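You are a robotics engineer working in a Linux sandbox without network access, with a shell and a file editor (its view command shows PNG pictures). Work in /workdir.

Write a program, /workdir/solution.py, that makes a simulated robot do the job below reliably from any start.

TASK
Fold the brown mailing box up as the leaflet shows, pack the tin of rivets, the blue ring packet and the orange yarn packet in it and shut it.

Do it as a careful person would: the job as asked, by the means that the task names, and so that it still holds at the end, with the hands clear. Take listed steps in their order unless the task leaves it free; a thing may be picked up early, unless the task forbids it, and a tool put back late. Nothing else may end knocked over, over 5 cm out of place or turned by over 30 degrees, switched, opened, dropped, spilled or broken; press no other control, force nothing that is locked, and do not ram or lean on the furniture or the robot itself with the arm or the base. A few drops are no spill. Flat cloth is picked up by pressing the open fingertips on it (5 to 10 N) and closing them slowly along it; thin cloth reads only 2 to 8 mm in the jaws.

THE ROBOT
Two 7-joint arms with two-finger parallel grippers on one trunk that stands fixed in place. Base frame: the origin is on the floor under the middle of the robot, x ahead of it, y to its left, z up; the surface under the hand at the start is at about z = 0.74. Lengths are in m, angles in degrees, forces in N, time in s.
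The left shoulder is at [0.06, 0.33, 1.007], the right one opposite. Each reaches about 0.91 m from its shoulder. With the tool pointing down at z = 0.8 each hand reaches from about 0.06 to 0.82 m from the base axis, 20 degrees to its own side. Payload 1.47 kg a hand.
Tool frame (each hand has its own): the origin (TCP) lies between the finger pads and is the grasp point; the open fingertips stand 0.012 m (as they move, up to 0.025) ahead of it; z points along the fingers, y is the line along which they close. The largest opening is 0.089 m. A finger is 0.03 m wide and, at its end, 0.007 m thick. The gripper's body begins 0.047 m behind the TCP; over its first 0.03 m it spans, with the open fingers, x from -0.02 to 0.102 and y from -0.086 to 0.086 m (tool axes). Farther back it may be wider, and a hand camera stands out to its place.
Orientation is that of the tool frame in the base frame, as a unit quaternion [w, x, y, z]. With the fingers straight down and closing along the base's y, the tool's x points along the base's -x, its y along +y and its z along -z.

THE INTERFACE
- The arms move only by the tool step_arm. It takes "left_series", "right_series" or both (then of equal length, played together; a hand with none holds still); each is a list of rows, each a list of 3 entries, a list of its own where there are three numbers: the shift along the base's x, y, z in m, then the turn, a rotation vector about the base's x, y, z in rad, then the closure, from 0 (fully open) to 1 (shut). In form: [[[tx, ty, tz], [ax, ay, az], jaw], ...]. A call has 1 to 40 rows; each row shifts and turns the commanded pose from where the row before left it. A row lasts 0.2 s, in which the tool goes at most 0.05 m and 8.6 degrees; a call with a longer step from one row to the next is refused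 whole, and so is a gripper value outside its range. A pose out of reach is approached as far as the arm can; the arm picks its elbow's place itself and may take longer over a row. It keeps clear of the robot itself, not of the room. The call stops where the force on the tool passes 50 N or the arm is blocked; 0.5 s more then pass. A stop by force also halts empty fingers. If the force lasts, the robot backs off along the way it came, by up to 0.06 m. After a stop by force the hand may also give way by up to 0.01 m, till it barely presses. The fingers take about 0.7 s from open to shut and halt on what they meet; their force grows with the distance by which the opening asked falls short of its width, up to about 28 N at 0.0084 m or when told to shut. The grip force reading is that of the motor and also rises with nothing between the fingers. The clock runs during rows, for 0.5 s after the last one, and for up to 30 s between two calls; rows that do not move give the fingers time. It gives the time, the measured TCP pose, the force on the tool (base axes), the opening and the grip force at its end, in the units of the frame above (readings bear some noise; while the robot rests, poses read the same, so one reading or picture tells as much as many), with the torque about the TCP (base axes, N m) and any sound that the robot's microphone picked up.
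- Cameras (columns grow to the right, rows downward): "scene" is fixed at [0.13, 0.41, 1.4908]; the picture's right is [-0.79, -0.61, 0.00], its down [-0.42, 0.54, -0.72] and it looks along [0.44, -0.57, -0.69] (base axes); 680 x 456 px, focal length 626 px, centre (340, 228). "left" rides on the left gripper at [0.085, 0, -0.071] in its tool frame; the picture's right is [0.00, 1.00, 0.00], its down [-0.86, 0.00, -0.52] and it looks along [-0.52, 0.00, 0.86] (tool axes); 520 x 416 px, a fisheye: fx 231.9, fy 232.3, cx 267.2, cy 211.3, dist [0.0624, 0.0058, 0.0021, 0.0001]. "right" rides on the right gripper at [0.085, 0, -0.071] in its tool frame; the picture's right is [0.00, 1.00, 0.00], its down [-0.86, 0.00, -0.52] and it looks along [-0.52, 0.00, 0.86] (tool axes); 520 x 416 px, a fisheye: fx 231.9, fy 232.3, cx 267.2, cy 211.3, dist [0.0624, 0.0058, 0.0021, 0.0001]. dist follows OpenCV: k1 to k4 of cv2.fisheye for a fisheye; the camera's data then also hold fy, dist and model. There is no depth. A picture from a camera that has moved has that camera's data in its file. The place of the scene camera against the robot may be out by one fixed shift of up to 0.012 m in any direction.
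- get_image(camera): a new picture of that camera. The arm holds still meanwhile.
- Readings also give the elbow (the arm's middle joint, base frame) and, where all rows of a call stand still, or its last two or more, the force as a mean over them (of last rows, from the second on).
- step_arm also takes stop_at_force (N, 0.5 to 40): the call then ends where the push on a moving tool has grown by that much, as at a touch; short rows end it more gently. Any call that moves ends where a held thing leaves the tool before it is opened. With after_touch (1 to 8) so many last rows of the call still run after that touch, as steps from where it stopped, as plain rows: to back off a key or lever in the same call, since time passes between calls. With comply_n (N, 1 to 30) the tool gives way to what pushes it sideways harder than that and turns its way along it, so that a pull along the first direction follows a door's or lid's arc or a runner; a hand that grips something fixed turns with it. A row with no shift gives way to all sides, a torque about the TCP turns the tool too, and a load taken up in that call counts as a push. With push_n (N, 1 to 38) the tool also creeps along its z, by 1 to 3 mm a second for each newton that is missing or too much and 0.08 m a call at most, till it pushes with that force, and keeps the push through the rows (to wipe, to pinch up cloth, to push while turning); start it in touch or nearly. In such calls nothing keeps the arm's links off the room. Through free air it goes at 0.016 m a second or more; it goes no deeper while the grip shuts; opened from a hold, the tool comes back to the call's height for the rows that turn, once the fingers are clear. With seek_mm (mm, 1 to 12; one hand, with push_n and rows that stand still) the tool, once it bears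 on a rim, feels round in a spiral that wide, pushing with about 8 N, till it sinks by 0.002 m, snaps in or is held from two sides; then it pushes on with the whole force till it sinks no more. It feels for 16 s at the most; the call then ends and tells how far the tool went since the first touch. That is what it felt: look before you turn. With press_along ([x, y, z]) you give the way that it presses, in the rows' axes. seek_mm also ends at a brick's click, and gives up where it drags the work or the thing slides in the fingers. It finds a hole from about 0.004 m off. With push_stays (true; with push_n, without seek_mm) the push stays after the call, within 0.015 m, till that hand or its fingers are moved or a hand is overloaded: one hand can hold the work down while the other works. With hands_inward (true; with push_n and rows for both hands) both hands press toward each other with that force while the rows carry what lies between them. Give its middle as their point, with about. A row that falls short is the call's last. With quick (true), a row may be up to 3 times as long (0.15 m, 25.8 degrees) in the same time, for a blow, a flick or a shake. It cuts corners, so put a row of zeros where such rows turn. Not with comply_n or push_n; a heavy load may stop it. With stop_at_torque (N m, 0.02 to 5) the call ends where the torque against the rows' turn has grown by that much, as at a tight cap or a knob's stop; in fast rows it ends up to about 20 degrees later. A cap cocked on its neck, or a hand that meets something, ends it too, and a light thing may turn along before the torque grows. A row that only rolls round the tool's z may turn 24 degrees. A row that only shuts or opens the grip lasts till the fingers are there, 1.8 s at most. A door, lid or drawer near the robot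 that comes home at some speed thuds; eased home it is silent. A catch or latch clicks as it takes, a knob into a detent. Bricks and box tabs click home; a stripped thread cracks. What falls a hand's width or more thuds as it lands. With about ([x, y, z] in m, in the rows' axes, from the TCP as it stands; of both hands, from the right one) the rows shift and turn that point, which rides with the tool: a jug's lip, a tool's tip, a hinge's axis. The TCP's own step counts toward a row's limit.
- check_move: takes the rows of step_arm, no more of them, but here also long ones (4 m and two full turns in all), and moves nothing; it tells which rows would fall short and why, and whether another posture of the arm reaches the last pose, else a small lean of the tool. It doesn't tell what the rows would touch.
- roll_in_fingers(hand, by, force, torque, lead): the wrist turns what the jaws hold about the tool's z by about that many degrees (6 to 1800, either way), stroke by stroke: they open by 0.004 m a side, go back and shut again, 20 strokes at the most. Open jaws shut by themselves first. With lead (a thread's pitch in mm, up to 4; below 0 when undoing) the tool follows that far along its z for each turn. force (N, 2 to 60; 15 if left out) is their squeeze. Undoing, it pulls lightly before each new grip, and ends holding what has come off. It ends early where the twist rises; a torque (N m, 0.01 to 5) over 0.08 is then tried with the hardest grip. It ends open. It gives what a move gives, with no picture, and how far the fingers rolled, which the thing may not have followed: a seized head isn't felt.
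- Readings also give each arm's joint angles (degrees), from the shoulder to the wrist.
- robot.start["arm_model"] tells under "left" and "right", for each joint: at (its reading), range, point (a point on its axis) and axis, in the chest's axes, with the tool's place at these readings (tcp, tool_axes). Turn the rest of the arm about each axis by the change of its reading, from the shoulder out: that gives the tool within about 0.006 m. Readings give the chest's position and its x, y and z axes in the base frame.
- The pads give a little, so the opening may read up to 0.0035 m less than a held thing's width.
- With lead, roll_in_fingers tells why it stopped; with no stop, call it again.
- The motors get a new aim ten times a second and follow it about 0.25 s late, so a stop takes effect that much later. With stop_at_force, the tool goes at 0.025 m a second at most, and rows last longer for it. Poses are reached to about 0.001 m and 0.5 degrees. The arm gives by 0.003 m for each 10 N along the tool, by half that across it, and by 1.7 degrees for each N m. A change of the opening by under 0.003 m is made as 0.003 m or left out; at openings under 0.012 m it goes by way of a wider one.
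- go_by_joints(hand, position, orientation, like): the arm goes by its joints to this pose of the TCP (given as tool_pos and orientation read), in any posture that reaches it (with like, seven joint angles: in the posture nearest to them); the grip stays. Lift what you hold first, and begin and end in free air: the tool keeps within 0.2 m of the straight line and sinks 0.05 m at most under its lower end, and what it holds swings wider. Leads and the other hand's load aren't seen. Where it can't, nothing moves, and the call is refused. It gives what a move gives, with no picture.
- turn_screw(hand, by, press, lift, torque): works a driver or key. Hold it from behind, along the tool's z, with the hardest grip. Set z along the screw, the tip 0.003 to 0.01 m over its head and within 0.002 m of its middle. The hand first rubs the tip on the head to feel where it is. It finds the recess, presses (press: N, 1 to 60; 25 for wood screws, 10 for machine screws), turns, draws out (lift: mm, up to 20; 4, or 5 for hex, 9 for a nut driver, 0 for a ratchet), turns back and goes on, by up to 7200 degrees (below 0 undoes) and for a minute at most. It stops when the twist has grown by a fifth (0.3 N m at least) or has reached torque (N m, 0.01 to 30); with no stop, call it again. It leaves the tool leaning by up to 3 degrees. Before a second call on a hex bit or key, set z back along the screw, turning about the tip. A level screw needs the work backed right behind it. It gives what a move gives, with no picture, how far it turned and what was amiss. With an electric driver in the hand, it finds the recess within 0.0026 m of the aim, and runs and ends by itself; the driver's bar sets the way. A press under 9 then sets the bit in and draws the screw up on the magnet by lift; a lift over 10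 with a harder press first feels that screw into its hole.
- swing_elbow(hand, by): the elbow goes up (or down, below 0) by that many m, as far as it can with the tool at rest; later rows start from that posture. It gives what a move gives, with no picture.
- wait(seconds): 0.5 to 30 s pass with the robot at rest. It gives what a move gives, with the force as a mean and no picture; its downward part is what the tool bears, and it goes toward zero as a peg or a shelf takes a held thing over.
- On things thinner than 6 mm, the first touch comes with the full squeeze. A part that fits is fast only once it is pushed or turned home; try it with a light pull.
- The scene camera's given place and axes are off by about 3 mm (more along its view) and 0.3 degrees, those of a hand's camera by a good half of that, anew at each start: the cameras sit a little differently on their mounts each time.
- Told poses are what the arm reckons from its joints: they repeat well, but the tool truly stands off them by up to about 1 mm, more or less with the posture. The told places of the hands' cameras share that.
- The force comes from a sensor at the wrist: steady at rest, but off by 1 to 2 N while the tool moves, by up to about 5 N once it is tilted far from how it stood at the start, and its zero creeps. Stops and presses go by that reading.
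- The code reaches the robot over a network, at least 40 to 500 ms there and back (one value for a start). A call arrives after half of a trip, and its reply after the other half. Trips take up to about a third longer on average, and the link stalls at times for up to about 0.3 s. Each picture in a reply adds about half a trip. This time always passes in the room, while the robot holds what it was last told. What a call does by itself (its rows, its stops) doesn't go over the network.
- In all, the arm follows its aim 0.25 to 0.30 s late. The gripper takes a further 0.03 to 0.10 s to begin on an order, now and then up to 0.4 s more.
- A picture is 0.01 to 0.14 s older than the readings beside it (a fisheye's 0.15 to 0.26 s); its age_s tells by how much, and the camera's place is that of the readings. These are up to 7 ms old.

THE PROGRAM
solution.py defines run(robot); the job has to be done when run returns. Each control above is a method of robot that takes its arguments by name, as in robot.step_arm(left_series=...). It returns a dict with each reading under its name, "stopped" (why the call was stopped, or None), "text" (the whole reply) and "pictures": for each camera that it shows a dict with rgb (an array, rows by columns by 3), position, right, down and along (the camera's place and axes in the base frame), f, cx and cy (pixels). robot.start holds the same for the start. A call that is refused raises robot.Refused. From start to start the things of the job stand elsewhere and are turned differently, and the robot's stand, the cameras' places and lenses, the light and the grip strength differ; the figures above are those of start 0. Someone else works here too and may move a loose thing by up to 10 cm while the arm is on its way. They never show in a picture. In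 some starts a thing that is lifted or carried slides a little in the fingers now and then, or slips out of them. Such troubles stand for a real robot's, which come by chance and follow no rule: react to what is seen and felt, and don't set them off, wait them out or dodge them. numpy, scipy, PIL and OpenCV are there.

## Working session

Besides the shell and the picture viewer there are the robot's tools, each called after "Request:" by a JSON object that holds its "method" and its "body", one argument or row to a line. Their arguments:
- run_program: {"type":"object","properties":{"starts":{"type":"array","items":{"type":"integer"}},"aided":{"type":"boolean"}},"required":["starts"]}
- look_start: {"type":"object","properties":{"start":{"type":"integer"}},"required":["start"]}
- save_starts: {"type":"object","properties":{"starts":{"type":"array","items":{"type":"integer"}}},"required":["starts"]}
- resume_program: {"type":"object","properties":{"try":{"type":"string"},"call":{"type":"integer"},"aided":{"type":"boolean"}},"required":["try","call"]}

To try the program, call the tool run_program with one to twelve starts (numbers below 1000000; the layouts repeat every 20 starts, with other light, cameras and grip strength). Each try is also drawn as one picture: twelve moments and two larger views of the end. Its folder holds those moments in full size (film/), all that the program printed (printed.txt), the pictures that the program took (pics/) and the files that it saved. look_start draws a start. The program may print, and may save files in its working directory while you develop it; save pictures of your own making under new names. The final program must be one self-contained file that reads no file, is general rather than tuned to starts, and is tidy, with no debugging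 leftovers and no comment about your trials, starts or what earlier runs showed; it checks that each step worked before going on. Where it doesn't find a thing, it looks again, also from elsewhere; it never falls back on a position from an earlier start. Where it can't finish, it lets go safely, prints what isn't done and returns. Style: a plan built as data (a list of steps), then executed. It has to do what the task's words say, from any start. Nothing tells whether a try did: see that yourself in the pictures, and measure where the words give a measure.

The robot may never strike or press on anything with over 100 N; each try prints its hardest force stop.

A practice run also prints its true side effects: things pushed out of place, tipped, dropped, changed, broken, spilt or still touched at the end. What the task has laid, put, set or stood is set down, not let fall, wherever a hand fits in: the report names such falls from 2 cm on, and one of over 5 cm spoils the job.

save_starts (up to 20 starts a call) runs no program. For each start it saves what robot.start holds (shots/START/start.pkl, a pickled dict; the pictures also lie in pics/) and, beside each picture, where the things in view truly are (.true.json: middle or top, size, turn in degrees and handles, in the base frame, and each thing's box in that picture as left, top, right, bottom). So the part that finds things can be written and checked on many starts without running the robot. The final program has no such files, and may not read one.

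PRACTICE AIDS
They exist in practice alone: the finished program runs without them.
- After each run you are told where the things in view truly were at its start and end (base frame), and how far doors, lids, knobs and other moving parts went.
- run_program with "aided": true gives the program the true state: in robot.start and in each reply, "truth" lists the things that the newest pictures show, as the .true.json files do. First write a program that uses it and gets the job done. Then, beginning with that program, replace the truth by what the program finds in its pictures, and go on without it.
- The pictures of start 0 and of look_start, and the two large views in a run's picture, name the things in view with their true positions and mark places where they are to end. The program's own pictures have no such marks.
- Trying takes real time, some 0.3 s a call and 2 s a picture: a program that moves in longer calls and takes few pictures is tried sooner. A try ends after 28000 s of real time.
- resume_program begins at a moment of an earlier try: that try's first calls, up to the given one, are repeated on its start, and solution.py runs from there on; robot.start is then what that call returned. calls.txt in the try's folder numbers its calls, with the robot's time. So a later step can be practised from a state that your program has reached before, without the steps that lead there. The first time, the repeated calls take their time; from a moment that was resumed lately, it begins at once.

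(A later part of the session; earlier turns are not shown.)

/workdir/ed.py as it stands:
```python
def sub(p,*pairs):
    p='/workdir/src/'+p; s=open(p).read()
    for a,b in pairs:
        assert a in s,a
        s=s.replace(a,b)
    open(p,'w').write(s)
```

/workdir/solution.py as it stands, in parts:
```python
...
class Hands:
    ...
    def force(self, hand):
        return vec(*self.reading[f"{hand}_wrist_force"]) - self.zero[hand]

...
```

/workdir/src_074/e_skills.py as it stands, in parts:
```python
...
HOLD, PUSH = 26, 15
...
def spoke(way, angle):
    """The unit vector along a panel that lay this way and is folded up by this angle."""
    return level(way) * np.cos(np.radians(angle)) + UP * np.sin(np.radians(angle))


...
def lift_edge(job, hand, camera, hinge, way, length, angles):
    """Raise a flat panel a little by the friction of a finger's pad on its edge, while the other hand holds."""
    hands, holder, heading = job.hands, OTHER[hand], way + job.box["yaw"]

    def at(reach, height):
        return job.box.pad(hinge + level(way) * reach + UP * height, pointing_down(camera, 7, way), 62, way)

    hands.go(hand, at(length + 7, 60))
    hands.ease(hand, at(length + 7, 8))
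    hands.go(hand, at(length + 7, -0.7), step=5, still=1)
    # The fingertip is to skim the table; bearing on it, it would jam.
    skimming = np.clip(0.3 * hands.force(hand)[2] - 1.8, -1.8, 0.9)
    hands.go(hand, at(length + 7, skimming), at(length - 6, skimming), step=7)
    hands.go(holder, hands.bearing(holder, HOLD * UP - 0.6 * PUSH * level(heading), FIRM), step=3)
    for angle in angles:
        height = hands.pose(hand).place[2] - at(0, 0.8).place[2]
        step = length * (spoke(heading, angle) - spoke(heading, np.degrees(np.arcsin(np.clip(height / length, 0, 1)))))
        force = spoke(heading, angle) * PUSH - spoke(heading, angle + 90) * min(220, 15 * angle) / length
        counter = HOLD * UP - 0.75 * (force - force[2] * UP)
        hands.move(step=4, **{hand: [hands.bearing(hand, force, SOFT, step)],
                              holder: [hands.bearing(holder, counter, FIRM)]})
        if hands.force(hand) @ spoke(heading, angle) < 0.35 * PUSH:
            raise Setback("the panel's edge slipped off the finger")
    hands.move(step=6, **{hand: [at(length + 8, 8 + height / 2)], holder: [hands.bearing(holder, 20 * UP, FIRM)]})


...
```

View /workdir/v/end.png

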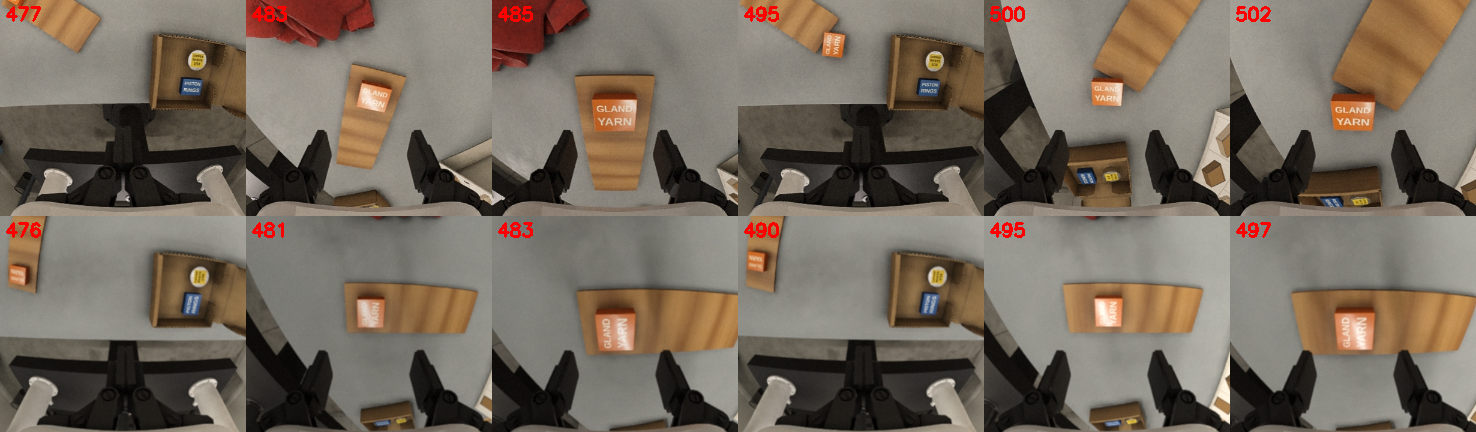

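```bash
cd /workdir; python - <<'E'
from ed import sub
sub('e_skills.py',('        if hands.force(hand) @ spoke(heading, angle) < 0.35 * PUSH:','        if angle < angles[-1] and hands.force(hand) @ spoke(heading, angle) < 0.35 * PUSH:'))
E
./build.sh; cp solution.py sol_075.py; rm -rf src_075; cp -r src src_075; diff sol_074.py sol_075.py
```

```text
827c827
<         if hands.force(hand) @ spoke(heading, angle) < 0.35 * PUSH:
---
>         if angle < angles[-1] and hands.force(hand) @ spoke(heading, angle) < 0.35 * PUSH:
```

Request:
{"method": "run_program", "body": {
  "starts": [509,511,512,513,514,515,516,517,518,519,520,524]
}}

```text
start 509: the program ran to its end; ended at 766 s after 405 calls; force stops 0; side effects: none; picture: runs/075_start509/film.png
truly, at the start (base frame, m): brown mailing box middle [0.402, -0.054, 0.741], turned 178.0 degrees; tin of rivets middle [0.366, 0.262, 0.754], turned -78.0 degrees; brown mailing box inside top [0.402, -0.056, 0.743], turned 178.0 degrees; blue ring packet middle [0.444, 0.278, 0.754], turned -78.0 degrees; orange yarn packet middle [0.52, 0.294, 0.754], turned -78.0 degrees; red club t-shirt middle [0.461, 0.528, 0.77], its own corners (two of the hem, then the upper outer ends) [[0.427, 0.512, 0.747], [0.454, 0.51, 0.741], [0.519, 0.442, 0.741], [0.433, 0.628, 0.741]], the middle of its top edge [0.503, 0.554, 0.741], 21% lying open; brown mailing box left side middle [0.501, -0.058, 0.741], turned to 0.0 degrees (shut 90.0, open 0.0); brown mailing box left front ear middle [0.504, 0.044, 0.741], turned to -0.0 degrees (shut 90.0, open 0.0); brown mailing box front wall middle [0.405, 0.045, 0.741], turned to -0.0 degrees (shut 90.0, open 0.0); brown mailing box wall top middle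 [0.406, 0.071, 0.741], turned to -0.0 degrees (shut 90.0, open 0.0); brown mailing box left back ear middle [0.497, -0.156, 0.741], turned to 0.0 degrees (shut 90.0, open 0.0); box folding leaflet middle [0.702, -0.087, 0.873], turned -94.0 degrees; brown mailing box back wall middle [0.398, -0.154, 0.741], turned to -0.0 degrees (shut 90.0, open 0.0); brown mailing box inner wall middle [0.407, 0.096, 0.741], turned to 0.0 degrees (shut 90.0, open 0.0); brown mailing box right side middle [0.303, -0.051, 0.741], turned to 0.0 degrees (shut 90.0, open 0.0); small picking board middle [0.444, 0.278, 0.743], turned -78.0 degrees
truly, at the end (base frame, m): brown mailing box middle [0.423, -0.137, 0.741], turned 180.0 degrees; brown mailing box inside top [0.423, -0.139, 0.743], turned 180.0 degrees; brown mailing box wall top middle [0.424, -0.063, 0.787], turned to 89.9 degrees (shut 90.0, open 0.0); brown mailing box back wall middle [0.423, -0.214, 0.764], turned to 88.3 degrees (shut 90.0, open 0.0); brown mailing box lid middle [0.423, -0.143, 0.786], turned to 92.4 degrees (shut 90.0, open 0.0); brown mailing box front wall middle [0.424, -0.06, 0.764], turned to 89.3 degrees (shut 90.0, open 0.0); brown mailing box lid flap middle [0.423, -0.071, 0.767], turned to 87.4 degrees (shut 90.0, open 0.0); brown mailing box inner wall middle [0.424, -0.067, 0.764], turned to 89.2 degrees (shut 90.0, open 0.0); brown mailing box left back ear middle [0.474, -0.211, 0.764], turned to 89.4 degrees (shut 90.0, open 0.0); brown mailing box left front ear middle [0.472, -0.064, 0.764], turned to 89.6 degrees (shut 90.0, open 0.0); brown mailing box right lid wing middle [0.353, -0.14, 0.769], turned to 96.7 degrees (shut 90.0, open 0.0); brown mailing box left lid wing middle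 [0.493, -0.141, 0.769], turned to 95.9 degrees (shut 90.0, open 0.0); brown mailing box right side middle [0.346, -0.136, 0.764], turned to 89.2 degrees (shut 90.0, open 0.0); brown mailing box left side middle [0.5, -0.137, 0.764], turned to 89.2 degrees (shut 90.0, open 0.0); box folding leaflet middle [0.702, -0.087, 0.873], turned -94.0 degrees; small picking board middle [0.444, 0.278, 0.743], turned -78.0 degrees
truly, parts that move: brown mailing box left side turns from 90 (shut) to 0 (open) degrees: 0 at the start, 0 to 125.5 on the way, 89.2 at the end; brown mailing box left front ear turns from 90 (shut) to 0 (open) degrees: -0 at the start, -0 to 138 on the way, 89.6 at the end; brown mailing box front wall turns from 90 (shut) to 0 (open) degrees: -0 at the start, -0.2 to 90.6 on the way, 89.3 at the end; brown mailing box wall top turns from 90 (shut) to 0 (open) degrees: -0 at the start, -0 to 91.7 on the way, 89.9 at the end; brown mailing box left back ear turns from 90 (shut) to 0 (open) degrees: 0 at the start, 0 to 151.8 on the way, 89.4 at the end; brown mailing box back wall turns from 90 (shut) to 0 (open) degrees: -0 at the start, -0.9 to 91.3 on the way, 88.3 at the end; brown mailing box inner wall turns from 90 (shut) to 0 (open) degrees: 0 at the start, 0 to 118.8 on the way, 89.2 at the end; brown mailing box right side turns from 90 (shut) to 0 (open) degrees: 0 at the start, 0 to 128.2 on the way, 89.2 at the end
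The box is folded, packed and shut.

start 511: the program ran to its end; ended at 833 s after 443 calls; force stops 0; side effects: none; picture: runs/075_start511/film.png
truly, at the start (base frame, m): brown mailing box middle [0.524, -0.074, 0.741], turned 146.0 degrees; tin of rivets middle [0.67, 0.235, 0.754], turned 72.0 degrees; brown mailing box inside top [0.523, -0.075, 0.743], turned 146.0 degrees; blue ring packet middle [0.594, 0.26, 0.754], turned 72.0 degrees; orange yarn packet middle [0.52, 0.284, 0.754], turned 72.0 degrees; brown mailing box back wall middle [0.468, -0.156, 0.741], turned to -0.0 degrees (shut 90.0, open 0.0); brown mailing box right back ear middle [0.387, -0.101, 0.741], turned to 0.0 degrees (shut 90.0, open 0.0); small picking board middle [0.594, 0.26, 0.743], turned 72.0 degrees; brown mailing box right side middle [0.441, -0.019, 0.741], turned to 0.0 degrees (shut 90.0, open 0.0); brown mailing box lid middle [0.416, -0.235, 0.741], turned to 0.0 degrees (shut 90.0, open 0.0); brown mailing box right lid wing middle [0.341, -0.187, 0.741], turned to 0.0 degrees (shut 90.0, open 0.0); brown mailing box left back ear middle [0.551, -0.211, 0.741], turned to 0.0 degrees (shut 90.0, open 0.0); brown mailing box left side middle [0.606, -0.129, 0.741], turned to 0.0 degrees (shut 90.0, open 0.0); brown mailing box front wall middle [0.579, 0.009, 0.741], turned to -0.0 degrees (shut 90.0, open 0.0); brown mailing box left lid wing middle [0.489, -0.287, 0.741], turned to 0.0 degrees (shut 90.0, open 0.0); brown mailing box right front ear middle [0.498, 0.066, 0.741], turned to -0.0 degrees (shut 90.0, open 0.0)
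truly, at the end (base frame, m): brown mailing box middle [0.453, -0.135, 0.741], turned 177.0 degrees; brown mailing box inside top [0.453, -0.136, 0.743], turned 177.0 degrees; brown mailing box wall top middle [0.457, -0.061, 0.787], turned to 88.5 degrees (shut 90.0, open 0.0); brown mailing box back wall middle [0.448, -0.212, 0.764], turned to 87.2 degrees (shut 90.0, open 0.0); brown mailing box lid middle [0.452, -0.142, 0.786], turned to 93.1 degrees (shut 90.0, open 0.0); brown mailing box front wall middle [0.457, -0.058, 0.764], turned to 89.3 degrees (shut 90.0, open 0.0); brown mailing box lid flap middle [0.457, -0.07, 0.767], turned to 86.4 degrees (shut 90.0, open 0.0); brown mailing box right back ear middle [0.397, -0.205, 0.764], turned to 89.4 degrees (shut 90.0, open 0.0); brown mailing box inner wall middle [0.457, -0.065, 0.764], turned to 90.6 degrees (shut 90.0, open 0.0); brown mailing box left back ear middle [0.5, -0.211, 0.764], turned to 89.4 degrees (shut 90.0, open 0.0); brown mailing box left front ear middle [0.505, -0.064, 0.764], turned to 89.6 degrees (shut 90.0, open 0.0); brown mailing box right lid wing middle [0.382, -0.135, 0.769], turned to 95.2 degrees (shut 90.0, open 0.0); brown mailing box left lid wing middle [0.523, -0.143, 0.769], turned to 94.0 degrees (shut 90.0, open 0.0); brown mailing box right side middle [0.376, -0.13, 0.764], turned to 89.2 degrees (shut 90.0, open 0.0); brown mailing box left side middle [0.53, -0.139, 0.764], turned to 89.2 degrees (shut 90.0, open 0.0); small picking board middle [0.594, 0.26, 0.743], turned 72.0 degrees
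truly, parts that move: brown mailing box back wall turns from 90 (shut) to 0 (open) degrees: -0 at the start, -0.6 to 91.2 on the way, 87.2 at the end; brown mailing box right back ear turns from 90 (shut) to 0 (open) degrees: 0 at the start, 0 to 152.6 on the way, 89.4 at the end; brown mailing box right side turns from 90 (shut) to 0 (open) degrees: 0 at the start, 0 to 126.1 on the way, 89.2 at the end; brown mailing box lid turns from 90 (shut) to 0 (open) degrees: 0 at the start, -0.2 to 93.1 on the way, 93.1 at the end; brown mailing box right lid wing turns from 90 (shut) to 0 (open) degrees: 0 at the start, 0 to 160.5 on the way, 95.2 at the end; brown mailing box left back ear turns from 90 (shut) to 0 (open) degrees: 0 at the start, 0 to 152.7 on the way, 89.4 at the end; brown mailing box left side turns from 90 (shut) to 0 (open) degrees: 0 at the start, 0 to 126.9 on the way, 89.2 at the end; brown mailing box front wall turns from 90 (shut) to 0 (open) degrees: -0 at the start, -0.2 to 90.5 on the way, 89.3 at the end
The box is folded, packed and shut.

start 512: the program ran to its end; ended at 821 s after 405 calls; force stops 0; side effects: none; picture: runs/075_start512/film.png
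truly, at the start (base frame, m): brown mailing box middle [0.461, -0.075, 0.741], turned 178.0 degrees; tin of rivets middle [0.507, 0.317, 0.754], turned 151.0 degrees; brown mailing box inside top [0.461, -0.077, 0.743], turned 178.0 degrees; blue ring packet middle [0.467, 0.248, 0.754], turned 151.0 degrees; orange yarn packet middle [0.429, 0.18, 0.754], turned 151.0 degrees; brown mailing box left side middle [0.56, -0.079, 0.741], turned to -0.0 degrees (shut 90.0, open 0.0); small picking board middle [0.467, 0.248, 0.743], turned 151.0 degrees; brown mailing box back wall middle [0.457, -0.175, 0.741], turned to -0.0 degrees (shut 90.0, open 0.0); brown mailing box left back ear middle [0.556, -0.178, 0.741], turned to 0.0 degrees (shut 90.0, open 0.0); brown mailing box front wall middle [0.465, 0.024, 0.741], turned to -0.0 degrees (shut 90.0, open 0.0); brown mailing box left front ear middle [0.564, 0.022, 0.741], turned to -0.0 degrees (shut 90.0, open 0.0); brown mailing box wall top middle [0.466, 0.05, 0.741], turned to -0.0 degrees (shut 90.0, open 0.0); brown mailing box right side middle [0.362, -0.071, 0.741], turned to -0.0 degrees (shut 90.0, open 0.0); red club t-shirt middle [0.561, 0.528, 0.77], its own corners (two of the hem, then the upper outer ends) [[0.527, 0.512, 0.747], [0.554, 0.51, 0.741], [0.619, 0.442, 0.741], [0.533, 0.628, 0.741]], the middle of its top edge [0.603, 0.554, 0.741], 21% lying open; brown mailing box inner wall middle [0.467, 0.075, 0.741], turned to 0.0 degrees (shut 90.0, open 0.0); brown mailing box right back ear middle [0.358, -0.17, 0.741], turned to 0.0 degrees (shut 90.0, open 0.0)
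truly, at the end (base frame, m): brown mailing box middle [0.451, -0.136, 0.741], turned 180.0 degrees; brown mailing box inside top [0.451, -0.138, 0.743], turned 180.0 degrees; brown mailing box wall top middle [0.451, -0.063, 0.787], turned to 88.9 degrees (shut 90.0, open 0.0); brown mailing box back wall middle [0.451, -0.214, 0.764], turned to 87.3 degrees (shut 90.0, open 0.0); brown mailing box lid middle [0.451, -0.143, 0.786], turned to 93.4 degrees (shut 90.0, open 0.0); brown mailing box right back ear middle [0.4, -0.21, 0.764], turned to 89.4 degrees (shut 90.0, open 0.0); brown mailing box front wall middle [0.451, -0.059, 0.764], turned to 89.3 degrees (shut 90.0, open 0.0); brown mailing box lid flap middle [0.451, -0.071, 0.767], turned to 86.2 degrees (shut 90.0, open 0.0); brown mailing box inner wall middle [0.451, -0.067, 0.764], turned to 90.2 degrees (shut 90.0, open 0.0); brown mailing box left back ear middle [0.503, -0.21, 0.764], turned to 89.4 degrees (shut 90.0, open 0.0); brown mailing box left front ear middle [0.499, -0.063, 0.764], turned to 89.6 degrees (shut 90.0, open 0.0); brown mailing box right lid wing middle [0.381, -0.141, 0.769], turned to 97.2 degrees (shut 90.0, open 0.0); brown mailing box left lid wing middle [0.522, -0.141, 0.769], turned to 94.5 degrees (shut 90.0, open 0.0); brown mailing box right side middle [0.374, -0.136, 0.764], turned to 89.3 degrees (shut 90.0, open 0.0); brown mailing box left side middle [0.528, -0.136, 0.764], turned to 89.3 degrees (shut 90.0, open 0.0); small picking board middle [0.465, 0.249, 0.743], turned 152.0 degrees
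truly, parts that move: brown mailing box left side turns from 90 (shut) to 0 (open) degrees: -0 at the start, -0 to 124.3 on the way, 89.3 at the end; brown mailing box back wall turns from 90 (shut) to 0 (open) degrees: -0 at the start, -0.7 to 91.4 on the way, 87.3 at the end; brown mailing box left back ear turns from 90 (shut) to 0 (open) degrees: 0 at the start, 0 to 152.5 on the way, 89.4 at the end; brown mailing box front wall turns from 90 (shut) to 0 (open) degrees: -0 at the start, -0.2 to 90.5 on the way, 89.3 at the end; brown mailing box left front ear turns from 90 (shut) to 0 (open) degrees: -0 at the start, -0 to 137.5 on the way, 89.6 at the end; brown mailing box wall top turns from 90 (shut) to 0 (open) degrees: -0 at the start, -0 to 91.5 on the way, 88.9 at the end; brown mailing box right side turns from 90 (shut) to 0 (open) degrees: -0 at the start, -0 to 128 on the way, 89.3 at the end; brown mailing box inner wall turns from 90 (shut) to 0 (open) degrees: 0 at the start, 0 to 118.7 on the way, 90.2 at the end
The box is folded, packed and shut.

start 513: the program ran to its end; ended at 864 s after 425 calls; force stops 0; side effects: none; picture: runs/075_start513/film.png
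truly, at the start (base frame, m): brown mailing box middle [0.576, -0.316, 0.741], turned 175.0 degrees; tin of rivets middle [0.632, 0.195, 0.754], turned 145.0 degrees; brown mailing box inside top [0.576, -0.318, 0.743], turned 175.0 degrees; blue ring packet middle [0.586, 0.129, 0.754], turned 145.0 degrees; orange yarn packet middle [0.542, 0.065, 0.754], turned 145.0 degrees; small picking board middle [0.586, 0.129, 0.743], turned 145.0 degrees; brown mailing box right side middle [0.477, -0.308, 0.741], turned to -0.0 degrees (shut 90.0, open 0.0); brown mailing box right front ear middle [0.486, -0.206, 0.741], turned to -0.0 degrees (shut 90.0, open 0.0); brown mailing box right back ear middle [0.469, -0.406, 0.741], turned to 0.0 degrees (shut 90.0, open 0.0); brown mailing box front wall middle [0.585, -0.217, 0.741], turned to -0.0 degrees (shut 90.0, open 0.0); brown mailing box wall top middle [0.587, -0.192, 0.741], turned to -0.0 degrees (shut 90.0, open 0.0); brown mailing box inner wall middle [0.589, -0.166, 0.741], turned to 0.0 degrees (shut 90.0, open 0.0); red club t-shirt middle [0.611, 0.378, 0.77], its own corners (two of the hem, then the upper outer ends) [[0.577, 0.362, 0.747], [0.604, 0.36, 0.741], [0.669, 0.292, 0.741], [0.583, 0.478, 0.741]], the middle of its top edge [0.654, 0.404, 0.741], 21% lying open; brown mailing box back wall middle [0.567, -0.415, 0.741], turned to -0.0 degrees (shut 90.0, open 0.0); brown mailing box left side middle [0.675, -0.325, 0.741], turned to -0.0 degrees (shut 90.0, open 0.0); brown mailing box right lid wing middle [0.47, -0.504, 0.741], turned to 0.0 degrees (shut 90.0, open 0.0)
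truly, at the end (base frame, m): brown mailing box middle [0.492, -0.094, 0.741], turned 179.0 degrees; brown mailing box inside top [0.492, -0.096, 0.743], turned 179.0 degrees; brown mailing box wall top middle [0.493, -0.021, 0.787], turned to 89.5 degrees (shut 90.0, open 0.0); brown mailing box back wall middle [0.491, -0.172, 0.764], turned to 87.2 degrees (shut 90.0, open 0.0); brown mailing box lid middle [0.492, -0.102, 0.786], turned to 93.2 degrees (shut 90.0, open 0.0); brown mailing box front wall middle [0.493, -0.018, 0.764], turned to 89.3 degrees (shut 90.0, open 0.0); brown mailing box lid flap middle [0.493, -0.029, 0.767], turned to 86.4 degrees (shut 90.0, open 0.0); brown mailing box inner wall middle [0.493, -0.025, 0.764], turned to 89.6 degrees (shut 90.0, open 0.0); brown mailing box left back ear middle [0.542, -0.169, 0.764], turned to 89.4 degrees (shut 90.0, open 0.0); brown mailing box left front ear middle [0.542, -0.022, 0.764], turned to 89.6 degrees (shut 90.0, open 0.0); brown mailing box right lid wing middle [0.421, -0.098, 0.769], turned to 93.8 degrees (shut 90.0, open 0.0); brown mailing box left lid wing middle [0.563, -0.1, 0.769], turned to 95.1 degrees (shut 90.0, open 0.0); brown mailing box right side middle [0.415, -0.093, 0.764], turned to 89.2 degrees (shut 90.0, open 0.0); brown mailing box left side middle [0.569, -0.096, 0.764], turned to 89.2 degrees (shut 90.0, open 0.0); small picking board middle [0.586, 0.129, 0.743], turned 145.0 degrees; box folding leaflet middle [0.844, -0.258, 0.873], turned -81.0 degrees
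truly, parts that move: brown mailing box right side turns from 90 (shut) to 0 (open) degrees: -0 at the start, -0 to 126 on the way, 89.2 at the end; brown mailing box right front ear turns from 90 (shut) to 0 (open) degrees: -0 at the start, -0 to 136.8 on the way, 89.6 at the end; brown mailing box right back ear turns from 90 (shut) to 0 (open) degrees: 0 at the start, 0 to 153.2 on the way, 89.4 at the end; brown mailing box front wall turns from 90 (shut) to 0 (open) degrees: -0 at the start, -0.2 to 90.5 on the way, 89.3 at the end; brown mailing box wall top turns from 90 (shut) to 0 (open) degrees: -0 at the start, -0 to 92 on the way, 89.5 at the end; brown mailing box inner wall turns from 90 (shut) to 0 (open) degrees: 0 at the start, 0 to 119.3 on the way, 89.6 at the end; brown mailing box back wall turns from 90 (shut) to 0 (open) degrees: -0 at the start, -0.7 to 91.2 on the way, 87.2 at the end; brown mailing box left side turns from 90 (shut) to 0 (open) degrees: -0 at the start, -0 to 125.5 on the way, 89.2 at the end
The box is folded, packed and shut.

start 514: the program ran to its end; ended at 912 s after 424 calls; force stops 0; side effects: none; picture: runs/075_start514/film.png
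truly, at the start (base frame, m): brown mailing box middle [0.496, -0.154, 0.741], turned -180.0 degrees; tin of rivets middle [0.502, 0.196, 0.754], turned -89.0 degrees; brown mailing box inside top [0.496, -0.156, 0.743], turned -180.0 degrees; blue ring packet middle [0.582, 0.197, 0.754], turned -89.0 degrees; orange yarn packet middle [0.66, 0.198, 0.754], turned -89.0 degrees; brown mailing box right side middle [0.397, -0.155, 0.741], turned to -0.0 degrees (shut 90.0, open 0.0); brown mailing box right back ear middle [0.398, -0.253, 0.741], turned to 0.0 degrees (shut 90.0, open 0.0); brown mailing box back wall middle [0.497, -0.253, 0.741], turned to -0.0 degrees (shut 90.0, open 0.0); brown mailing box right front ear middle [0.396, -0.053, 0.741], turned to -0.0 degrees (shut 90.0, open 0.0); small picking board middle [0.582, 0.197, 0.743], turned -89.0 degrees; brown mailing box front wall middle [0.496, -0.055, 0.741], turned to -0.0 degrees (shut 90.0, open 0.0); brown mailing box right lid wing middle [0.408, -0.351, 0.741], turned to 0.0 degrees (shut 90.0, open 0.0); brown mailing box lid middle [0.497, -0.347, 0.741], turned to 0.0 degrees (shut 90.0, open 0.0); brown mailing box left side middle [0.595, -0.153, 0.741], turned to -0.0 degrees (shut 90.0, open 0.0); brown mailing box wall top middle [0.495, -0.029, 0.741], turned to -0.0 degrees (shut 90.0, open 0.0); brown mailing box left back ear middle [0.596, -0.252, 0.741], turned to 0.0 degrees (shut 90.0, open 0.0)
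truly, at the end (base frame, m): brown mailing box middle [0.418, -0.135, 0.741], turned 180.0 degrees; brown mailing box inside top [0.418, -0.136, 0.743], turned 180.0 degrees; brown mailing box wall top middle [0.419, -0.061, 0.787], turned to 89.5 degrees (shut 90.0, open 0.0); brown mailing box back wall middle [0.418, -0.212, 0.764], turned to 87.3 degrees (shut 90.0, open 0.0); brown mailing box lid middle [0.418, -0.142, 0.786], turned to 93.3 degrees (shut 90.0, open 0.0); brown mailing box front wall middle [0.419, -0.058, 0.764], turned to 89.3 degrees (shut 90.0, open 0.0); brown mailing box lid flap middle [0.419, -0.069, 0.767], turned to 86.3 degrees (shut 90.0, open 0.0); brown mailing box inner wall middle [0.419, -0.065, 0.764], turned to 89.6 degrees (shut 90.0, open 0.0); brown mailing box left back ear middle [0.469, -0.209, 0.764], turned to 89.4 degrees (shut 90.0, open 0.0); brown mailing box left front ear middle [0.467, -0.062, 0.764], turned to 89.6 degrees (shut 90.0, open 0.0); brown mailing box left lid wing middle [0.489, -0.14, 0.769], turned to 94.2 degrees (shut 90.0, open 0.0); brown mailing box right side middle [0.342, -0.134, 0.764], turned to 89.2 degrees (shut 90.0, open 0.0); brown mailing box left side middle [0.495, -0.135, 0.764], turned to 89.2 degrees (shut 90.0, open 0.0); small picking board middle [0.582, 0.197, 0.743], turned -89.0 degrees
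truly, parts that move: brown mailing box right side turns from 90 (shut) to 0 (open) degrees: -0 at the start, -0 to 127.9 on the way, 89.2 at the end; brown mailing box right back ear turns from 90 (shut) to 0 (open) degrees: 0 at the start, 0 to 151.7 on the way, 89.4 at the end; brown mailing box back wall turns from 90 (shut) to 0 (open) degrees: -0 at the start, -0.7 to 91.4 on the way, 87.3 at the end; brown mailing box right front ear turns from 90 (shut) to 0 (open) degrees: -0 at the start, -0 to 136.3 on the way, 89.6 at the end; brown mailing box front wall turns from 90 (shut) to 0 (open) degrees: -0 at the start, -0.2 to 90.5 on the way, 89.3 at the end; brown mailing box right lid wing turns from 90 (shut) to 0 (open) degrees: 0 at the start, 0 to 161.6 on the way, 95.8 at the end; brown mailing box lid turns from 90 (shut) to 0 (open) degrees: 0 at the start, -0.1 to 93.3 on the way, 93.3 at the end; brown mailing box left side turns from 90 (shut) to 0 (open) degrees: -0 at the start, -0 to 125 on the way, 89.2 at the end
The box is folded, packed and shut.

start 515: the program ran to its end; ended at 830 s after 427 calls; force stops 0; side effects: none; picture: runs/075_start515/film.png
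truly, at the start (base frame, m): brown mailing box middle [0.416, -0.178, 0.741], turned 148.0 degrees; tin of rivets middle [0.42, 0.246, 0.754], turned 146.0 degrees; brown mailing box inside top [0.415, -0.179, 0.743], turned 148.0 degrees; blue ring packet middle [0.376, 0.179, 0.754], turned 146.0 degrees; orange yarn packet middle [0.333, 0.114, 0.754], turned 146.0 degrees; small picking board middle [0.376, 0.179, 0.743], turned 146.0 degrees; brown mailing box left side middle [0.5, -0.23, 0.741], turned to 0.0 degrees (shut 90.0, open 0.0); brown mailing box front wall middle [0.468, -0.093, 0.741], turned to -0.0 degrees (shut 90.0, open 0.0); brown mailing box back wall middle [0.364, -0.262, 0.741], turned to -0.0 degrees (shut 90.0, open 0.0); brown mailing box right side middle [0.331, -0.126, 0.741], turned to 0.0 degrees (shut 90.0, open 0.0); red club t-shirt middle [0.461, 0.428, 0.77], its own corners (two of the hem, then the upper outer ends) [[0.427, 0.412, 0.747], [0.454, 0.41, 0.741], [0.519, 0.342, 0.741], [0.433, 0.528, 0.741]], the middle of its top edge [0.503, 0.454, 0.741], 21% lying open; brown mailing box wall top middle [0.481, -0.071, 0.741], turned to -0.0 degrees (shut 90.0, open 0.0); brown mailing box left front ear middle [0.553, -0.143, 0.741], turned to -0.0 degrees (shut 90.0, open 0.0); brown mailing box left back ear middle [0.448, -0.313, 0.741], turned to 0.0 degrees (shut 90.0, open 0.0); brown mailing box right front ear middle [0.385, -0.039, 0.741], turned to -0.0 degrees (shut 90.0, open 0.0); brown mailing box inner wall middle [0.495, -0.049, 0.741], turned to 0.0 degrees (shut 90.0, open 0.0)
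truly, at the end (base frame, m): brown mailing box middle [0.422, -0.148, 0.741], turned 179.0 degrees; brown mailing box inside top [0.422, -0.15, 0.743], turned 179.0 degrees; brown mailing box wall top middle [0.424, -0.075, 0.786], turned to 90.8 degrees (shut 90.0, open 0.0); brown mailing box back wall middle [0.42, -0.225, 0.764], turned to 88.3 degrees (shut 90.0, open 0.0); brown mailing box front wall middle [0.424, -0.071, 0.764], turned to 89.3 degrees (shut 90.0, open 0.0); brown mailing box lid middle [0.422, -0.154, 0.785], turned to 92.6 degrees (shut 90.0, open 0.0); brown mailing box lid flap middle [0.424, -0.083, 0.766], turned to 87.2 degrees (shut 90.0, open 0.0); brown mailing box inner wall middle [0.424, -0.079, 0.764], turned to 88.3 degrees (shut 90.0, open 0.0); brown mailing box left back ear middle [0.472, -0.223, 0.764], turned to 89.6 degrees (shut 90.0, open 0.0); brown mailing box left front ear middle [0.472, -0.076, 0.764], turned to 89.6 degrees (shut 90.0, open 0.0); brown mailing box left lid wing middle [0.493, -0.154, 0.768], turned to 94.4 degrees (shut 90.0, open 0.0); brown mailing box right side middle [0.345, -0.146, 0.764], turned to 89.2 degrees (shut 90.0, open 0.0); brown mailing box left side middle [0.499, -0.15, 0.764], turned to 89.2 degrees (shut 90.0, open 0.0); small picking board middle [0.376, 0.18, 0.743], turned 146.0 degrees; box folding leaflet middle [0.72, -0.198, 0.873], turned -104.0 degrees
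truly, parts that move: brown mailing box left side turns from 90 (shut) to 0 (open) degrees: 0 at the start, 0 to 125.8 on the way, 89.2 at the end; brown mailing box front wall turns from 90 (shut) to 0 (open) degrees: -0 at the start, -0.2 to 90.5 on the way, 89.3 at the end; brown mailing box back wall turns from 90 (shut) to 0 (open) degrees: -0 at the start, -0.9 to 91.3 on the way, 88.3 at the end; brown mailing box right side turns from 90 (shut) to 0 (open) degrees: 0 at the start, 0 to 126.4 on the way, 89.2 at the end; brown mailing box wall top turns from 90 (shut) to 0 (open) degrees: -0 at the start, -0 to 92.9 on the way, 90.8 at the end; brown mailing box left front ear turns from 90 (shut) to 0 (open) degrees: -0 at the start, -0 to 138.2 on the way, 89.6 at the end; brown mailing box left back ear turns from 90 (shut) to 0 (open) degrees: 0 at the start, 0 to 150.9 on the way, 89.6 at the end; brown mailing box right front ear turns from 90 (shut) to 0 (open) degrees: -0 at the start, -0 to 136.8 on the way, 89.6 at the end
The box is folded, packed and shut.

start 516: the program ran to its end; ended at 853 s after 415 calls; force stops 0; side effects: none; picture: runs/075_start516/film.png
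truly, at the start (base frame, m): brown mailing box middle [0.503, -0.243, 0.741], turned -169.0 degrees; tin of rivets middle [0.588, 0.115, 0.754], turned 99.0 degrees; brown mailing box inside top [0.503, -0.245, 0.743], turned -169.0 degrees; blue ring packet middle [0.509, 0.102, 0.754], turned 99.0 degrees; orange yarn packet middle [0.432, 0.09, 0.754], turned 99.0 degrees; small picking board middle [0.509, 0.102, 0.743], turned 99.0 degrees; brown mailing box right side middle [0.405, -0.262, 0.741], turned to -0.0 degrees (shut 90.0, open 0.0); brown mailing box right front ear middle [0.386, -0.162, 0.741], turned to -0.0 degrees (shut 90.0, open 0.0); brown mailing box front wall middle [0.484, -0.146, 0.741], turned to -0.0 degrees (shut 90.0, open 0.0); brown mailing box wall top middle [0.479, -0.12, 0.741], turned to -0.0 degrees (shut 90.0, open 0.0); brown mailing box inner wall middle [0.474, -0.095, 0.741], turned to 0.0 degrees (shut 90.0, open 0.0); brown mailing box right back ear middle [0.424, -0.359, 0.741], turned to 0.0 degrees (shut 90.0, open 0.0); red club t-shirt middle [0.611, 0.428, 0.77], its own corners (two of the hem, then the upper outer ends) [[0.577, 0.412, 0.747], [0.604, 0.41, 0.741], [0.669, 0.342, 0.741], [0.583, 0.528, 0.741]], the middle of its top edge [0.653, 0.454, 0.741], 21% lying open; brown mailing box back wall middle [0.521, -0.341, 0.741], turned to -0.0 degrees (shut 90.0, open 0.0); brown mailing box left side middle [0.6, -0.225, 0.741], turned to -0.0 degrees (shut 90.0, open 0.0); brown mailing box left front ear middle [0.581, -0.125, 0.741], turned to -0.0 degrees (shut 90.0, open 0.0)
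truly, at the end (base frame, m): brown mailing box middle [0.488, -0.098, 0.741], turned -179.0 degrees; brown mailing box inside top [0.488, -0.099, 0.743], turned -179.0 degrees; brown mailing box wall top middle [0.487, -0.024, 0.787], turned to 89.7 degrees (shut 90.0, open 0.0); brown mailing box back wall middle [0.489, -0.175, 0.764], turned to 87.3 degrees (shut 90.0, open 0.0); brown mailing box lid middle [0.488, -0.105, 0.786], turned to 93.3 degrees (shut 90.0, open 0.0); brown mailing box front wall middle [0.487, -0.021, 0.764], turned to 89.3 degrees (shut 90.0, open 0.0); brown mailing box lid flap middle [0.487, -0.032, 0.767], turned to 86.2 degrees (shut 90.0, open 0.0); brown mailing box inner wall middle [0.487, -0.028, 0.764], turned to 89.4 degrees (shut 90.0, open 0.0); brown mailing box left back ear middle [0.54, -0.17, 0.764], turned to 89.4 degrees (shut 90.0, open 0.0); brown mailing box left front ear middle [0.535, -0.023, 0.764], turned to 89.6 degrees (shut 90.0, open 0.0); small picking board middle [0.509, 0.102, 0.743], turned 99.0 degrees; brown mailing box left lid wing middle [0.558, -0.101, 0.769], turned to 94.8 degrees (shut 90.0, open 0.0); brown mailing box right side middle [0.411, -0.099, 0.764], turned to 89.2 degrees (shut 90.0, open 0.0); brown mailing box left side middle [0.565, -0.096, 0.764], turned to 89.2 degrees (shut 90.0, open 0.0); box folding leaflet middle [0.815, -0.114, 0.873], turned -74.0 degrees
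truly, parts that move: brown mailing box right side turns from 90 (shut) to 0 (open) degrees: -0 at the start, -0 to 128.2 on the way, 89.2 at the end; brown mailing box right front ear turns from 90 (shut) to 0 (open) degrees: -0 at the start, -0 to 137.4 on the way, 89.6 at the end; brown mailing box front wall turns from 90 (shut) to 0 (open) degrees: -0 at the start, -0.2 to 90.5 on the way, 89.3 at the end; brown mailing box wall top turns from 90 (shut) to 0 (open) degrees: -0 at the start, -0 to 92.1 on the way, 89.7 at the end; brown mailing box inner wall turns from 90 (shut) to 0 (open) degrees: 0 at the start, 0 to 118.4 on the way, 89.4 at the end; brown mailing box right back ear turns from 90 (shut) to 0 (open) degrees: 0 at the start, 0 to 153.4 on the way, 89.4 at the end; brown mailing box back wall turns from 90 (shut) to 0 (open) degrees: -0 at the start, -0.6 to 91.1 on the way, 87.3 at the end; brown mailing box left side turns from 90 (shut) to 0 (open) degrees: -0 at the start, -0 to 126.2 on the way, 89.2 at the end
The box is folded, packed and shut.

start 517: the program ran to its end; ended at 902 s after 438 calls; force stops 0; side effects: none; picture: runs/075_start517/film.png
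truly, at the start (base frame, m): brown mailing box middle [0.561, -0.275, 0.741], turned -159.0 degrees; tin of rivets middle [0.52, 0.025, 0.754], turned -8.0 degrees; brown mailing box inside top [0.561, -0.277, 0.743], turned -159.0 degrees; blue ring packet middle [0.531, 0.104, 0.754], turned -8.0 degrees; orange yarn packet middle [0.541, 0.182, 0.754], turned -8.0 degrees; brown mailing box right side middle [0.468, -0.311, 0.741], turned to -0.0 degrees (shut 90.0, open 0.0); brown mailing box right front ear middle [0.431, -0.216, 0.741], turned to -0.0 degrees (shut 90.0, open 0.0); brown mailing box front wall middle [0.525, -0.183, 0.741], turned to -0.0 degrees (shut 90.0, open 0.0); brown mailing box wall top middle [0.515, -0.159, 0.741], turned to -0.0 degrees (shut 90.0, open 0.0); brown mailing box right back ear middle [0.504, -0.403, 0.741], turned to 0.0 degrees (shut 90.0, open 0.0); brown mailing box inner wall middle [0.506, -0.135, 0.741], turned to 0.0 degrees (shut 90.0, open 0.0); brown mailing box back wall middle [0.597, -0.368, 0.741], turned to -0.0 degrees (shut 90.0, open 0.0); brown mailing box left side middle [0.653, -0.239, 0.741], turned to -0.0 degrees (shut 90.0, open 0.0); brown mailing box left front ear middle [0.616, -0.144, 0.741], turned to -0.0 degrees (shut 90.0, open 0.0); brown mailing box right lid wing middle [0.549, -0.49, 0.741], turned to 0.0 degrees (shut 90.0, open 0.0); brown mailing box left back ear middle [0.689, -0.331, 0.741], turned to 0.0 degrees (shut 90.0, open 0.0)
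truly, at the end (base frame, m): brown mailing box middle [0.438, -0.135, 0.741], turned 180.0 degrees; brown mailing box inside top [0.438, -0.136, 0.743], turned 180.0 degrees; brown mailing box wall top middle [0.438, -0.061, 0.787], turned to 90.5 degrees (shut 90.0, open 0.0); brown mailing box back wall middle [0.438, -0.212, 0.764], turned to 87.2 degrees (shut 90.0, open 0.0); brown mailing box lid middle [0.438, -0.142, 0.786], turned to 93.0 degrees (shut 90.0, open 0.0); brown mailing box front wall middle [0.438, -0.058, 0.764], turned to 89.3 degrees (shut 90.0, open 0.0); brown mailing box lid flap middle [0.438, -0.069, 0.768], turned to 86.5 degrees (shut 90.0, open 0.0); brown mailing box inner wall middle [0.438, -0.065, 0.764], turned to 88.6 degrees (shut 90.0, open 0.0); brown mailing box left back ear middle [0.489, -0.208, 0.764], turned to 89.3 degrees (shut 90.0, open 0.0); brown mailing box left front ear middle [0.486, -0.061, 0.764], turned to 89.6 degrees (shut 90.0, open 0.0); brown mailing box right lid wing middle [0.367, -0.139, 0.769], turned to 94.5 degrees (shut 90.0, open 0.0); brown mailing box left lid wing middle [0.509, -0.139, 0.769], turned to 93.3 degrees (shut 90.0, open 0.0); brown mailing box right side middle [0.361, -0.135, 0.764], turned to 89.2 degrees (shut 90.0, open 0.0); brown mailing box left side middle [0.514, -0.135, 0.764], turned to 89.2 degrees (shut 90.0, open 0.0); small picking board middle [0.531, 0.104, 0.743], turned -8.0 degrees
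truly, parts that move: brown mailing box right side turns from 90 (shut) to 0 (open) degrees: -0 at the start, -0 to 127 on the way, 89.2 at the end; brown mailing box right front ear turns from 90 (shut) to 0 (open) degrees: -0 at the start, -0 to 134.9 on the way, 89.6 at the end; brown mailing box front wall turns from 90 (shut) to 0 (open) degrees: -0 at the start, -0.2 to 90.5 on the way, 89.3 at the end; brown mailing box wall top turns from 90 (shut) to 0 (open) degrees: -0 at the start, -0 to 93 on the way, 90.5 at the end; brown mailing box right back ear turns from 90 (shut) to 0 (open) degrees: 0 at the start, 0 to 152.4 on the way, 89.3 at the end; brown mailing box inner wall turns from 90 (shut) to 0 (open) degrees: 0 at the start, 0 to 118.6 on the way, 88.6 at the end; brown mailing box back wall turns from 90 (shut) to 0 (open) degrees: -0 at the start, -0.2 to 90.9 on the way, 87.2 at the end; brown mailing box left side turns from 90 (shut) to 0 (open) degrees: -0 at the start, -0 to 124.9 on the way, 89.2 at the end
The box is folded, packed and shut.

start 518: the program ran to its end; ended at 954 s after 428 calls; force stops 0; side effects: none; picture: runs/075_start518/film.png
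truly, at the start (base frame, m): brown mailing box middle [0.623, -0.187, 0.741], turned 169.0 degrees; tin of rivets middle [0.613, 0.102, 0.754], turned 77.0 degrees; brown mailing box inside top [0.623, -0.188, 0.743], turned 169.0 degrees; blue ring packet middle [0.535, 0.12, 0.754], turned 77.0 degrees; orange yarn packet middle [0.459, 0.138, 0.754], turned 77.0 degrees; brown mailing box right back ear middle [0.507, -0.264, 0.741], turned to 0.0 degrees (shut 90.0, open 0.0); small picking board middle [0.535, 0.12, 0.743], turned 77.0 degrees; brown mailing box right side middle [0.526, -0.167, 0.741], turned to -0.0 degrees (shut 90.0, open 0.0); brown mailing box right lid wing middle [0.498, -0.362, 0.741], turned to 0.0 degrees (shut 90.0, open 0.0); red club t-shirt middle [0.561, 0.378, 0.77], its own corners (two of the hem, then the upper outer ends) [[0.527, 0.362, 0.747], [0.554, 0.36, 0.741], [0.619, 0.292, 0.741], [0.533, 0.478, 0.741]], the middle of its top edge [0.604, 0.404, 0.741], 21% lying open; brown mailing box back wall middle [0.604, -0.284, 0.741], turned to -0.0 degrees (shut 90.0, open 0.0); brown mailing box lid middle [0.586, -0.376, 0.741], turned to 0.0 degrees (shut 90.0, open 0.0); brown mailing box right front ear middle [0.546, -0.068, 0.741], turned to -0.0 degrees (shut 90.0, open 0.0); brown mailing box lid flap middle [0.568, -0.464, 0.741], turned to 0.0 degrees (shut 90.0, open 0.0); brown mailing box front wall middle [0.642, -0.089, 0.741], turned to -0.0 degrees (shut 90.0, open 0.0); brown mailing box left back ear middle [0.701, -0.303, 0.741], turned to 0.0 degrees (shut 90.0, open 0.0)
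truly, at the end (base frame, m): brown mailing box middle [0.447, -0.133, 0.741], turned 178.0 degrees; brown mailing box inside top [0.446, -0.135, 0.743], turned 178.0 degrees; brown mailing box wall top middle [0.449, -0.059, 0.786], turned to 90.7 degrees (shut 90.0, open 0.0); brown mailing box back wall middle [0.444, -0.211, 0.764], turned to 87.3 degrees (shut 90.0, open 0.0); brown mailing box lid middle [0.446, -0.14, 0.786], turned to 93.2 degrees (shut 90.0, open 0.0); brown mailing box front wall middle [0.449, -0.056, 0.764], turned to 89.3 degrees (shut 90.0, open 0.0); brown mailing box lid flap middle [0.448, -0.068, 0.767], turned to 86.3 degrees (shut 90.0, open 0.0); brown mailing box inner wall middle [0.448, -0.063, 0.764], turned to 88.4 degrees (shut 90.0, open 0.0); brown mailing box left back ear middle [0.496, -0.208, 0.764], turned to 89.4 degrees (shut 90.0, open 0.0); brown mailing box left front ear middle [0.497, -0.061, 0.764], turned to 89.6 degrees (shut 90.0, open 0.0); brown mailing box left lid wing middle [0.517, -0.139, 0.769], turned to 94.5 degrees (shut 90.0, open 0.0); brown mailing box right side middle [0.37, -0.131, 0.764], turned to 89.2 degrees (shut 90.0, open 0.0); brown mailing box left side middle [0.523, -0.135, 0.764], turned to 89.2 degrees (shut 90.0, open 0.0); small picking board middle [0.535, 0.12, 0.743], turned 77.0 degrees; red club t-shirt middle [0.561, 0.378, 0.77], its own corners (two of the hem, then the upper outer ends) [[0.527, 0.362, 0.747], [0.554, 0.36, 0.741], [0.619, 0.292, 0.741], [0.533, 0.478, 0.741]], the middle of its top edge [0.604, 0.404, 0.741], 21% lying open
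truly, parts that move: brown mailing box right back ear turns from 90 (shut) to 0 (open) degrees: 0 at the start, 0 to 152.7 on the way, 89.4 at the end; brown mailing box right side turns from 90 (shut) to 0 (open) degrees: -0 at the start, -0 to 127.1 on the way, 89.2 at the end; brown mailing box right lid wing turns from 90 (shut) to 0 (open) degrees: 0 at the start, 0 to 159.6 on the way, 94.9 at the end; brown mailing box back wall turns from 90 (shut) to 0 (open) degrees: -0 at the start, -0.7 to 91.2 on the way, 87.3 at the end; brown mailing box lid turns from 90 (shut) to 0 (open) degrees: 0 at the start, -0.2 to 93.2 on the way, 93.2 at the end; brown mailing box right front ear turns from 90 (shut) to 0 (open) degrees: -0 at the start, -0 to 137.2 on the way, 89.6 at the end; brown mailing box lid flap turns from 90 (shut) to 0 (open) degrees: 0 at the start, 0 to 119.3 on the way, 86.3 at the end; brown mailing box front wall turns from 90 (shut) to 0 (open) degrees: -0 at the start, -0.2 to 90.5 on the way, 89.3 at the end
The box is folded, packed and shut.

start 519: the program ran to its end; ended at 904 s after 421 calls; force stops 0; side effects: none; picture: runs/075_start519/film.png
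truly, at the start (base frame, m): brown mailing box middle [0.511, -0.177, 0.741], turned -179.0 degrees; tin of rivets middle [0.555, 0.134, 0.754], turned -97.0 degrees; brown mailing box inside top [0.511, -0.179, 0.743], turned -179.0 degrees; blue ring packet middle [0.634, 0.124, 0.754], turned -97.0 degrees; orange yarn packet middle [0.712, 0.114, 0.754], turned -97.0 degrees; brown mailing box right side middle [0.412, -0.178, 0.741], turned to -0.0 degrees (shut 90.0, open 0.0); brown mailing box right front ear middle [0.411, -0.077, 0.741], turned to -0.0 degrees (shut 90.0, open 0.0); brown mailing box front wall middle [0.51, -0.078, 0.741], turned to -0.0 degrees (shut 90.0, open 0.0); brown mailing box wall top middle [0.51, -0.052, 0.741], turned to -0.0 degrees (shut 90.0, open 0.0); brown mailing box right back ear middle [0.413, -0.277, 0.741], turned to 0.0 degrees (shut 90.0, open 0.0); brown mailing box inner wall middle [0.51, -0.027, 0.741], turned to 0.0 degrees (shut 90.0, open 0.0); brown mailing box back wall middle [0.512, -0.277, 0.741], turned to -0.0 degrees (shut 90.0, open 0.0); brown mailing box left side middle [0.61, -0.177, 0.741], turned to -0.0 degrees (shut 90.0, open 0.0); brown mailing box left front ear middle [0.609, -0.075, 0.741], turned to -0.0 degrees (shut 90.0, open 0.0); brown mailing box left back ear middle [0.611, -0.275, 0.741], turned to 0.0 degrees (shut 90.0, open 0.0); brown mailing box right lid wing middle [0.424, -0.374, 0.741], turned to 0.0 degrees (shut 90.0, open 0.0)
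truly, at the end (base frame, m): brown mailing box middle [0.483, -0.088, 0.741], turned 179.0 degrees; brown mailing box inside top [0.483, -0.09, 0.743], turned 179.0 degrees; brown mailing box wall top middle [0.484, -0.014, 0.787], turned to 88.9 degrees (shut 90.0, open 0.0); brown mailing box back wall middle [0.482, -0.166, 0.764], turned to 87.3 degrees (shut 90.0, open 0.0); brown mailing box lid middle [0.483, -0.095, 0.786], turned to 93.4 degrees (shut 90.0, open 0.0); brown mailing box front wall middle [0.484, -0.011, 0.764], turned to 89.3 degrees (shut 90.0, open 0.0); brown mailing box lid flap middle [0.484, -0.023, 0.767], turned to 86.2 degrees (shut 90.0, open 0.0); brown mailing box inner wall middle [0.484, -0.018, 0.764], turned to 90.2 degrees (shut 90.0, open 0.0); brown mailing box left back ear middle [0.534, -0.162, 0.764], turned to 89.6 degrees (shut 90.0, open 0.0); brown mailing box left front ear middle [0.533, -0.015, 0.764], turned to 89.6 degrees (shut 90.0, open 0.0); brown mailing box left lid wing middle [0.554, -0.093, 0.769], turned to 94.7 degrees (shut 90.0, open 0.0); brown mailing box right side middle [0.407, -0.087, 0.764], turned to 89.3 degrees (shut 90.0, open 0.0); brown mailing box left side middle [0.56, -0.089, 0.764], turned to 89.3 degrees (shut 90.0, open 0.0); small picking board middle [0.634, 0.124, 0.743], turned -97.0 degrees
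truly, parts that move: brown mailing box right side turns from 90 (shut) to 0 (open) degrees: -0 at the start, -0 to 128.3 on the way, 89.3 at the end; brown mailing box right front ear turns from 90 (shut) to 0 (open) degrees: -0 at the start, -0 to 136.1 on the way, 89.6 at the end; brown mailing box front wall turns from 90 (shut) to 0 (open) degrees: -0 at the start, -0.2 to 90.5 on the way, 89.3 at the end; brown mailing box wall top turns from 90 (shut) to 0 (open) degrees: -0 at the start, -0 to 90.8 on the way, 88.9 at the end; brown mailing box right back ear turns from 90 (shut) to 0 (open) degrees: 0 at the start, 0 to 152.7 on the way, 89.7 at the end; brown mailing box inner wall turns from 90 (shut) to 0 (open) degrees: 0 at the start, 0 to 118.8 on the way, 90.2 at the end; brown mailing box back wall turns from 90 (shut) to 0 (open) degrees: -0 at the start, -0.6 to 91.4 on the way, 87.3 at the end; brown mailing box left side turns from 90 (shut) to 0 (open) degrees: -0 at the start, -0 to 124.8 on the way, 89.3 at the end
The box is folded, packed and shut.

start 520: the program ran to its end; ended at 878 s after 467 calls; force stops 1, the hardest at 50 N; side effects: none; picture: runs/075_start520/film.png
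truly, at the start (base frame, m): brown mailing box middle [0.569, -0.113, 0.741], turned 158.0 degrees; tin of rivets middle [0.588, 0.152, 0.754], turned -38.0 degrees; brown mailing box inside top [0.568, -0.114, 0.743], turned 158.0 degrees; blue ring packet middle [0.638, 0.215, 0.754], turned -38.0 degrees; orange yarn packet middle [0.686, 0.276, 0.754], turned -38.0 degrees; brown mailing box right back ear middle [0.441, -0.167, 0.741], turned to 0.0 degrees (shut 90.0, open 0.0); brown mailing box right lid wing middle [0.413, -0.262, 0.741], turned to 0.0 degrees (shut 90.0, open 0.0); brown mailing box back wall middle [0.532, -0.205, 0.741], turned to -0.0 degrees (shut 90.0, open 0.0); brown mailing box right side middle [0.477, -0.076, 0.741], turned to 0.0 degrees (shut 90.0, open 0.0); brown mailing box lid middle [0.497, -0.292, 0.741], turned to 0.0 degrees (shut 90.0, open 0.0); small picking board middle [0.638, 0.215, 0.743], turned -38.0 degrees; brown mailing box lid flap middle [0.464, -0.375, 0.741], turned to 0.0 degrees (shut 90.0, open 0.0); brown mailing box left back ear middle [0.624, -0.241, 0.741], turned to 0.0 degrees (shut 90.0, open 0.0); brown mailing box right front ear middle [0.515, 0.019, 0.741], turned to -0.0 degrees (shut 90.0, open 0.0); brown mailing box left lid wing middle [0.579, -0.328, 0.741], turned to 0.0 degrees (shut 90.0, open 0.0); brown mailing box left side middle [0.661, -0.149, 0.741], turned to -0.0 degrees (shut 90.0, open 0.0)
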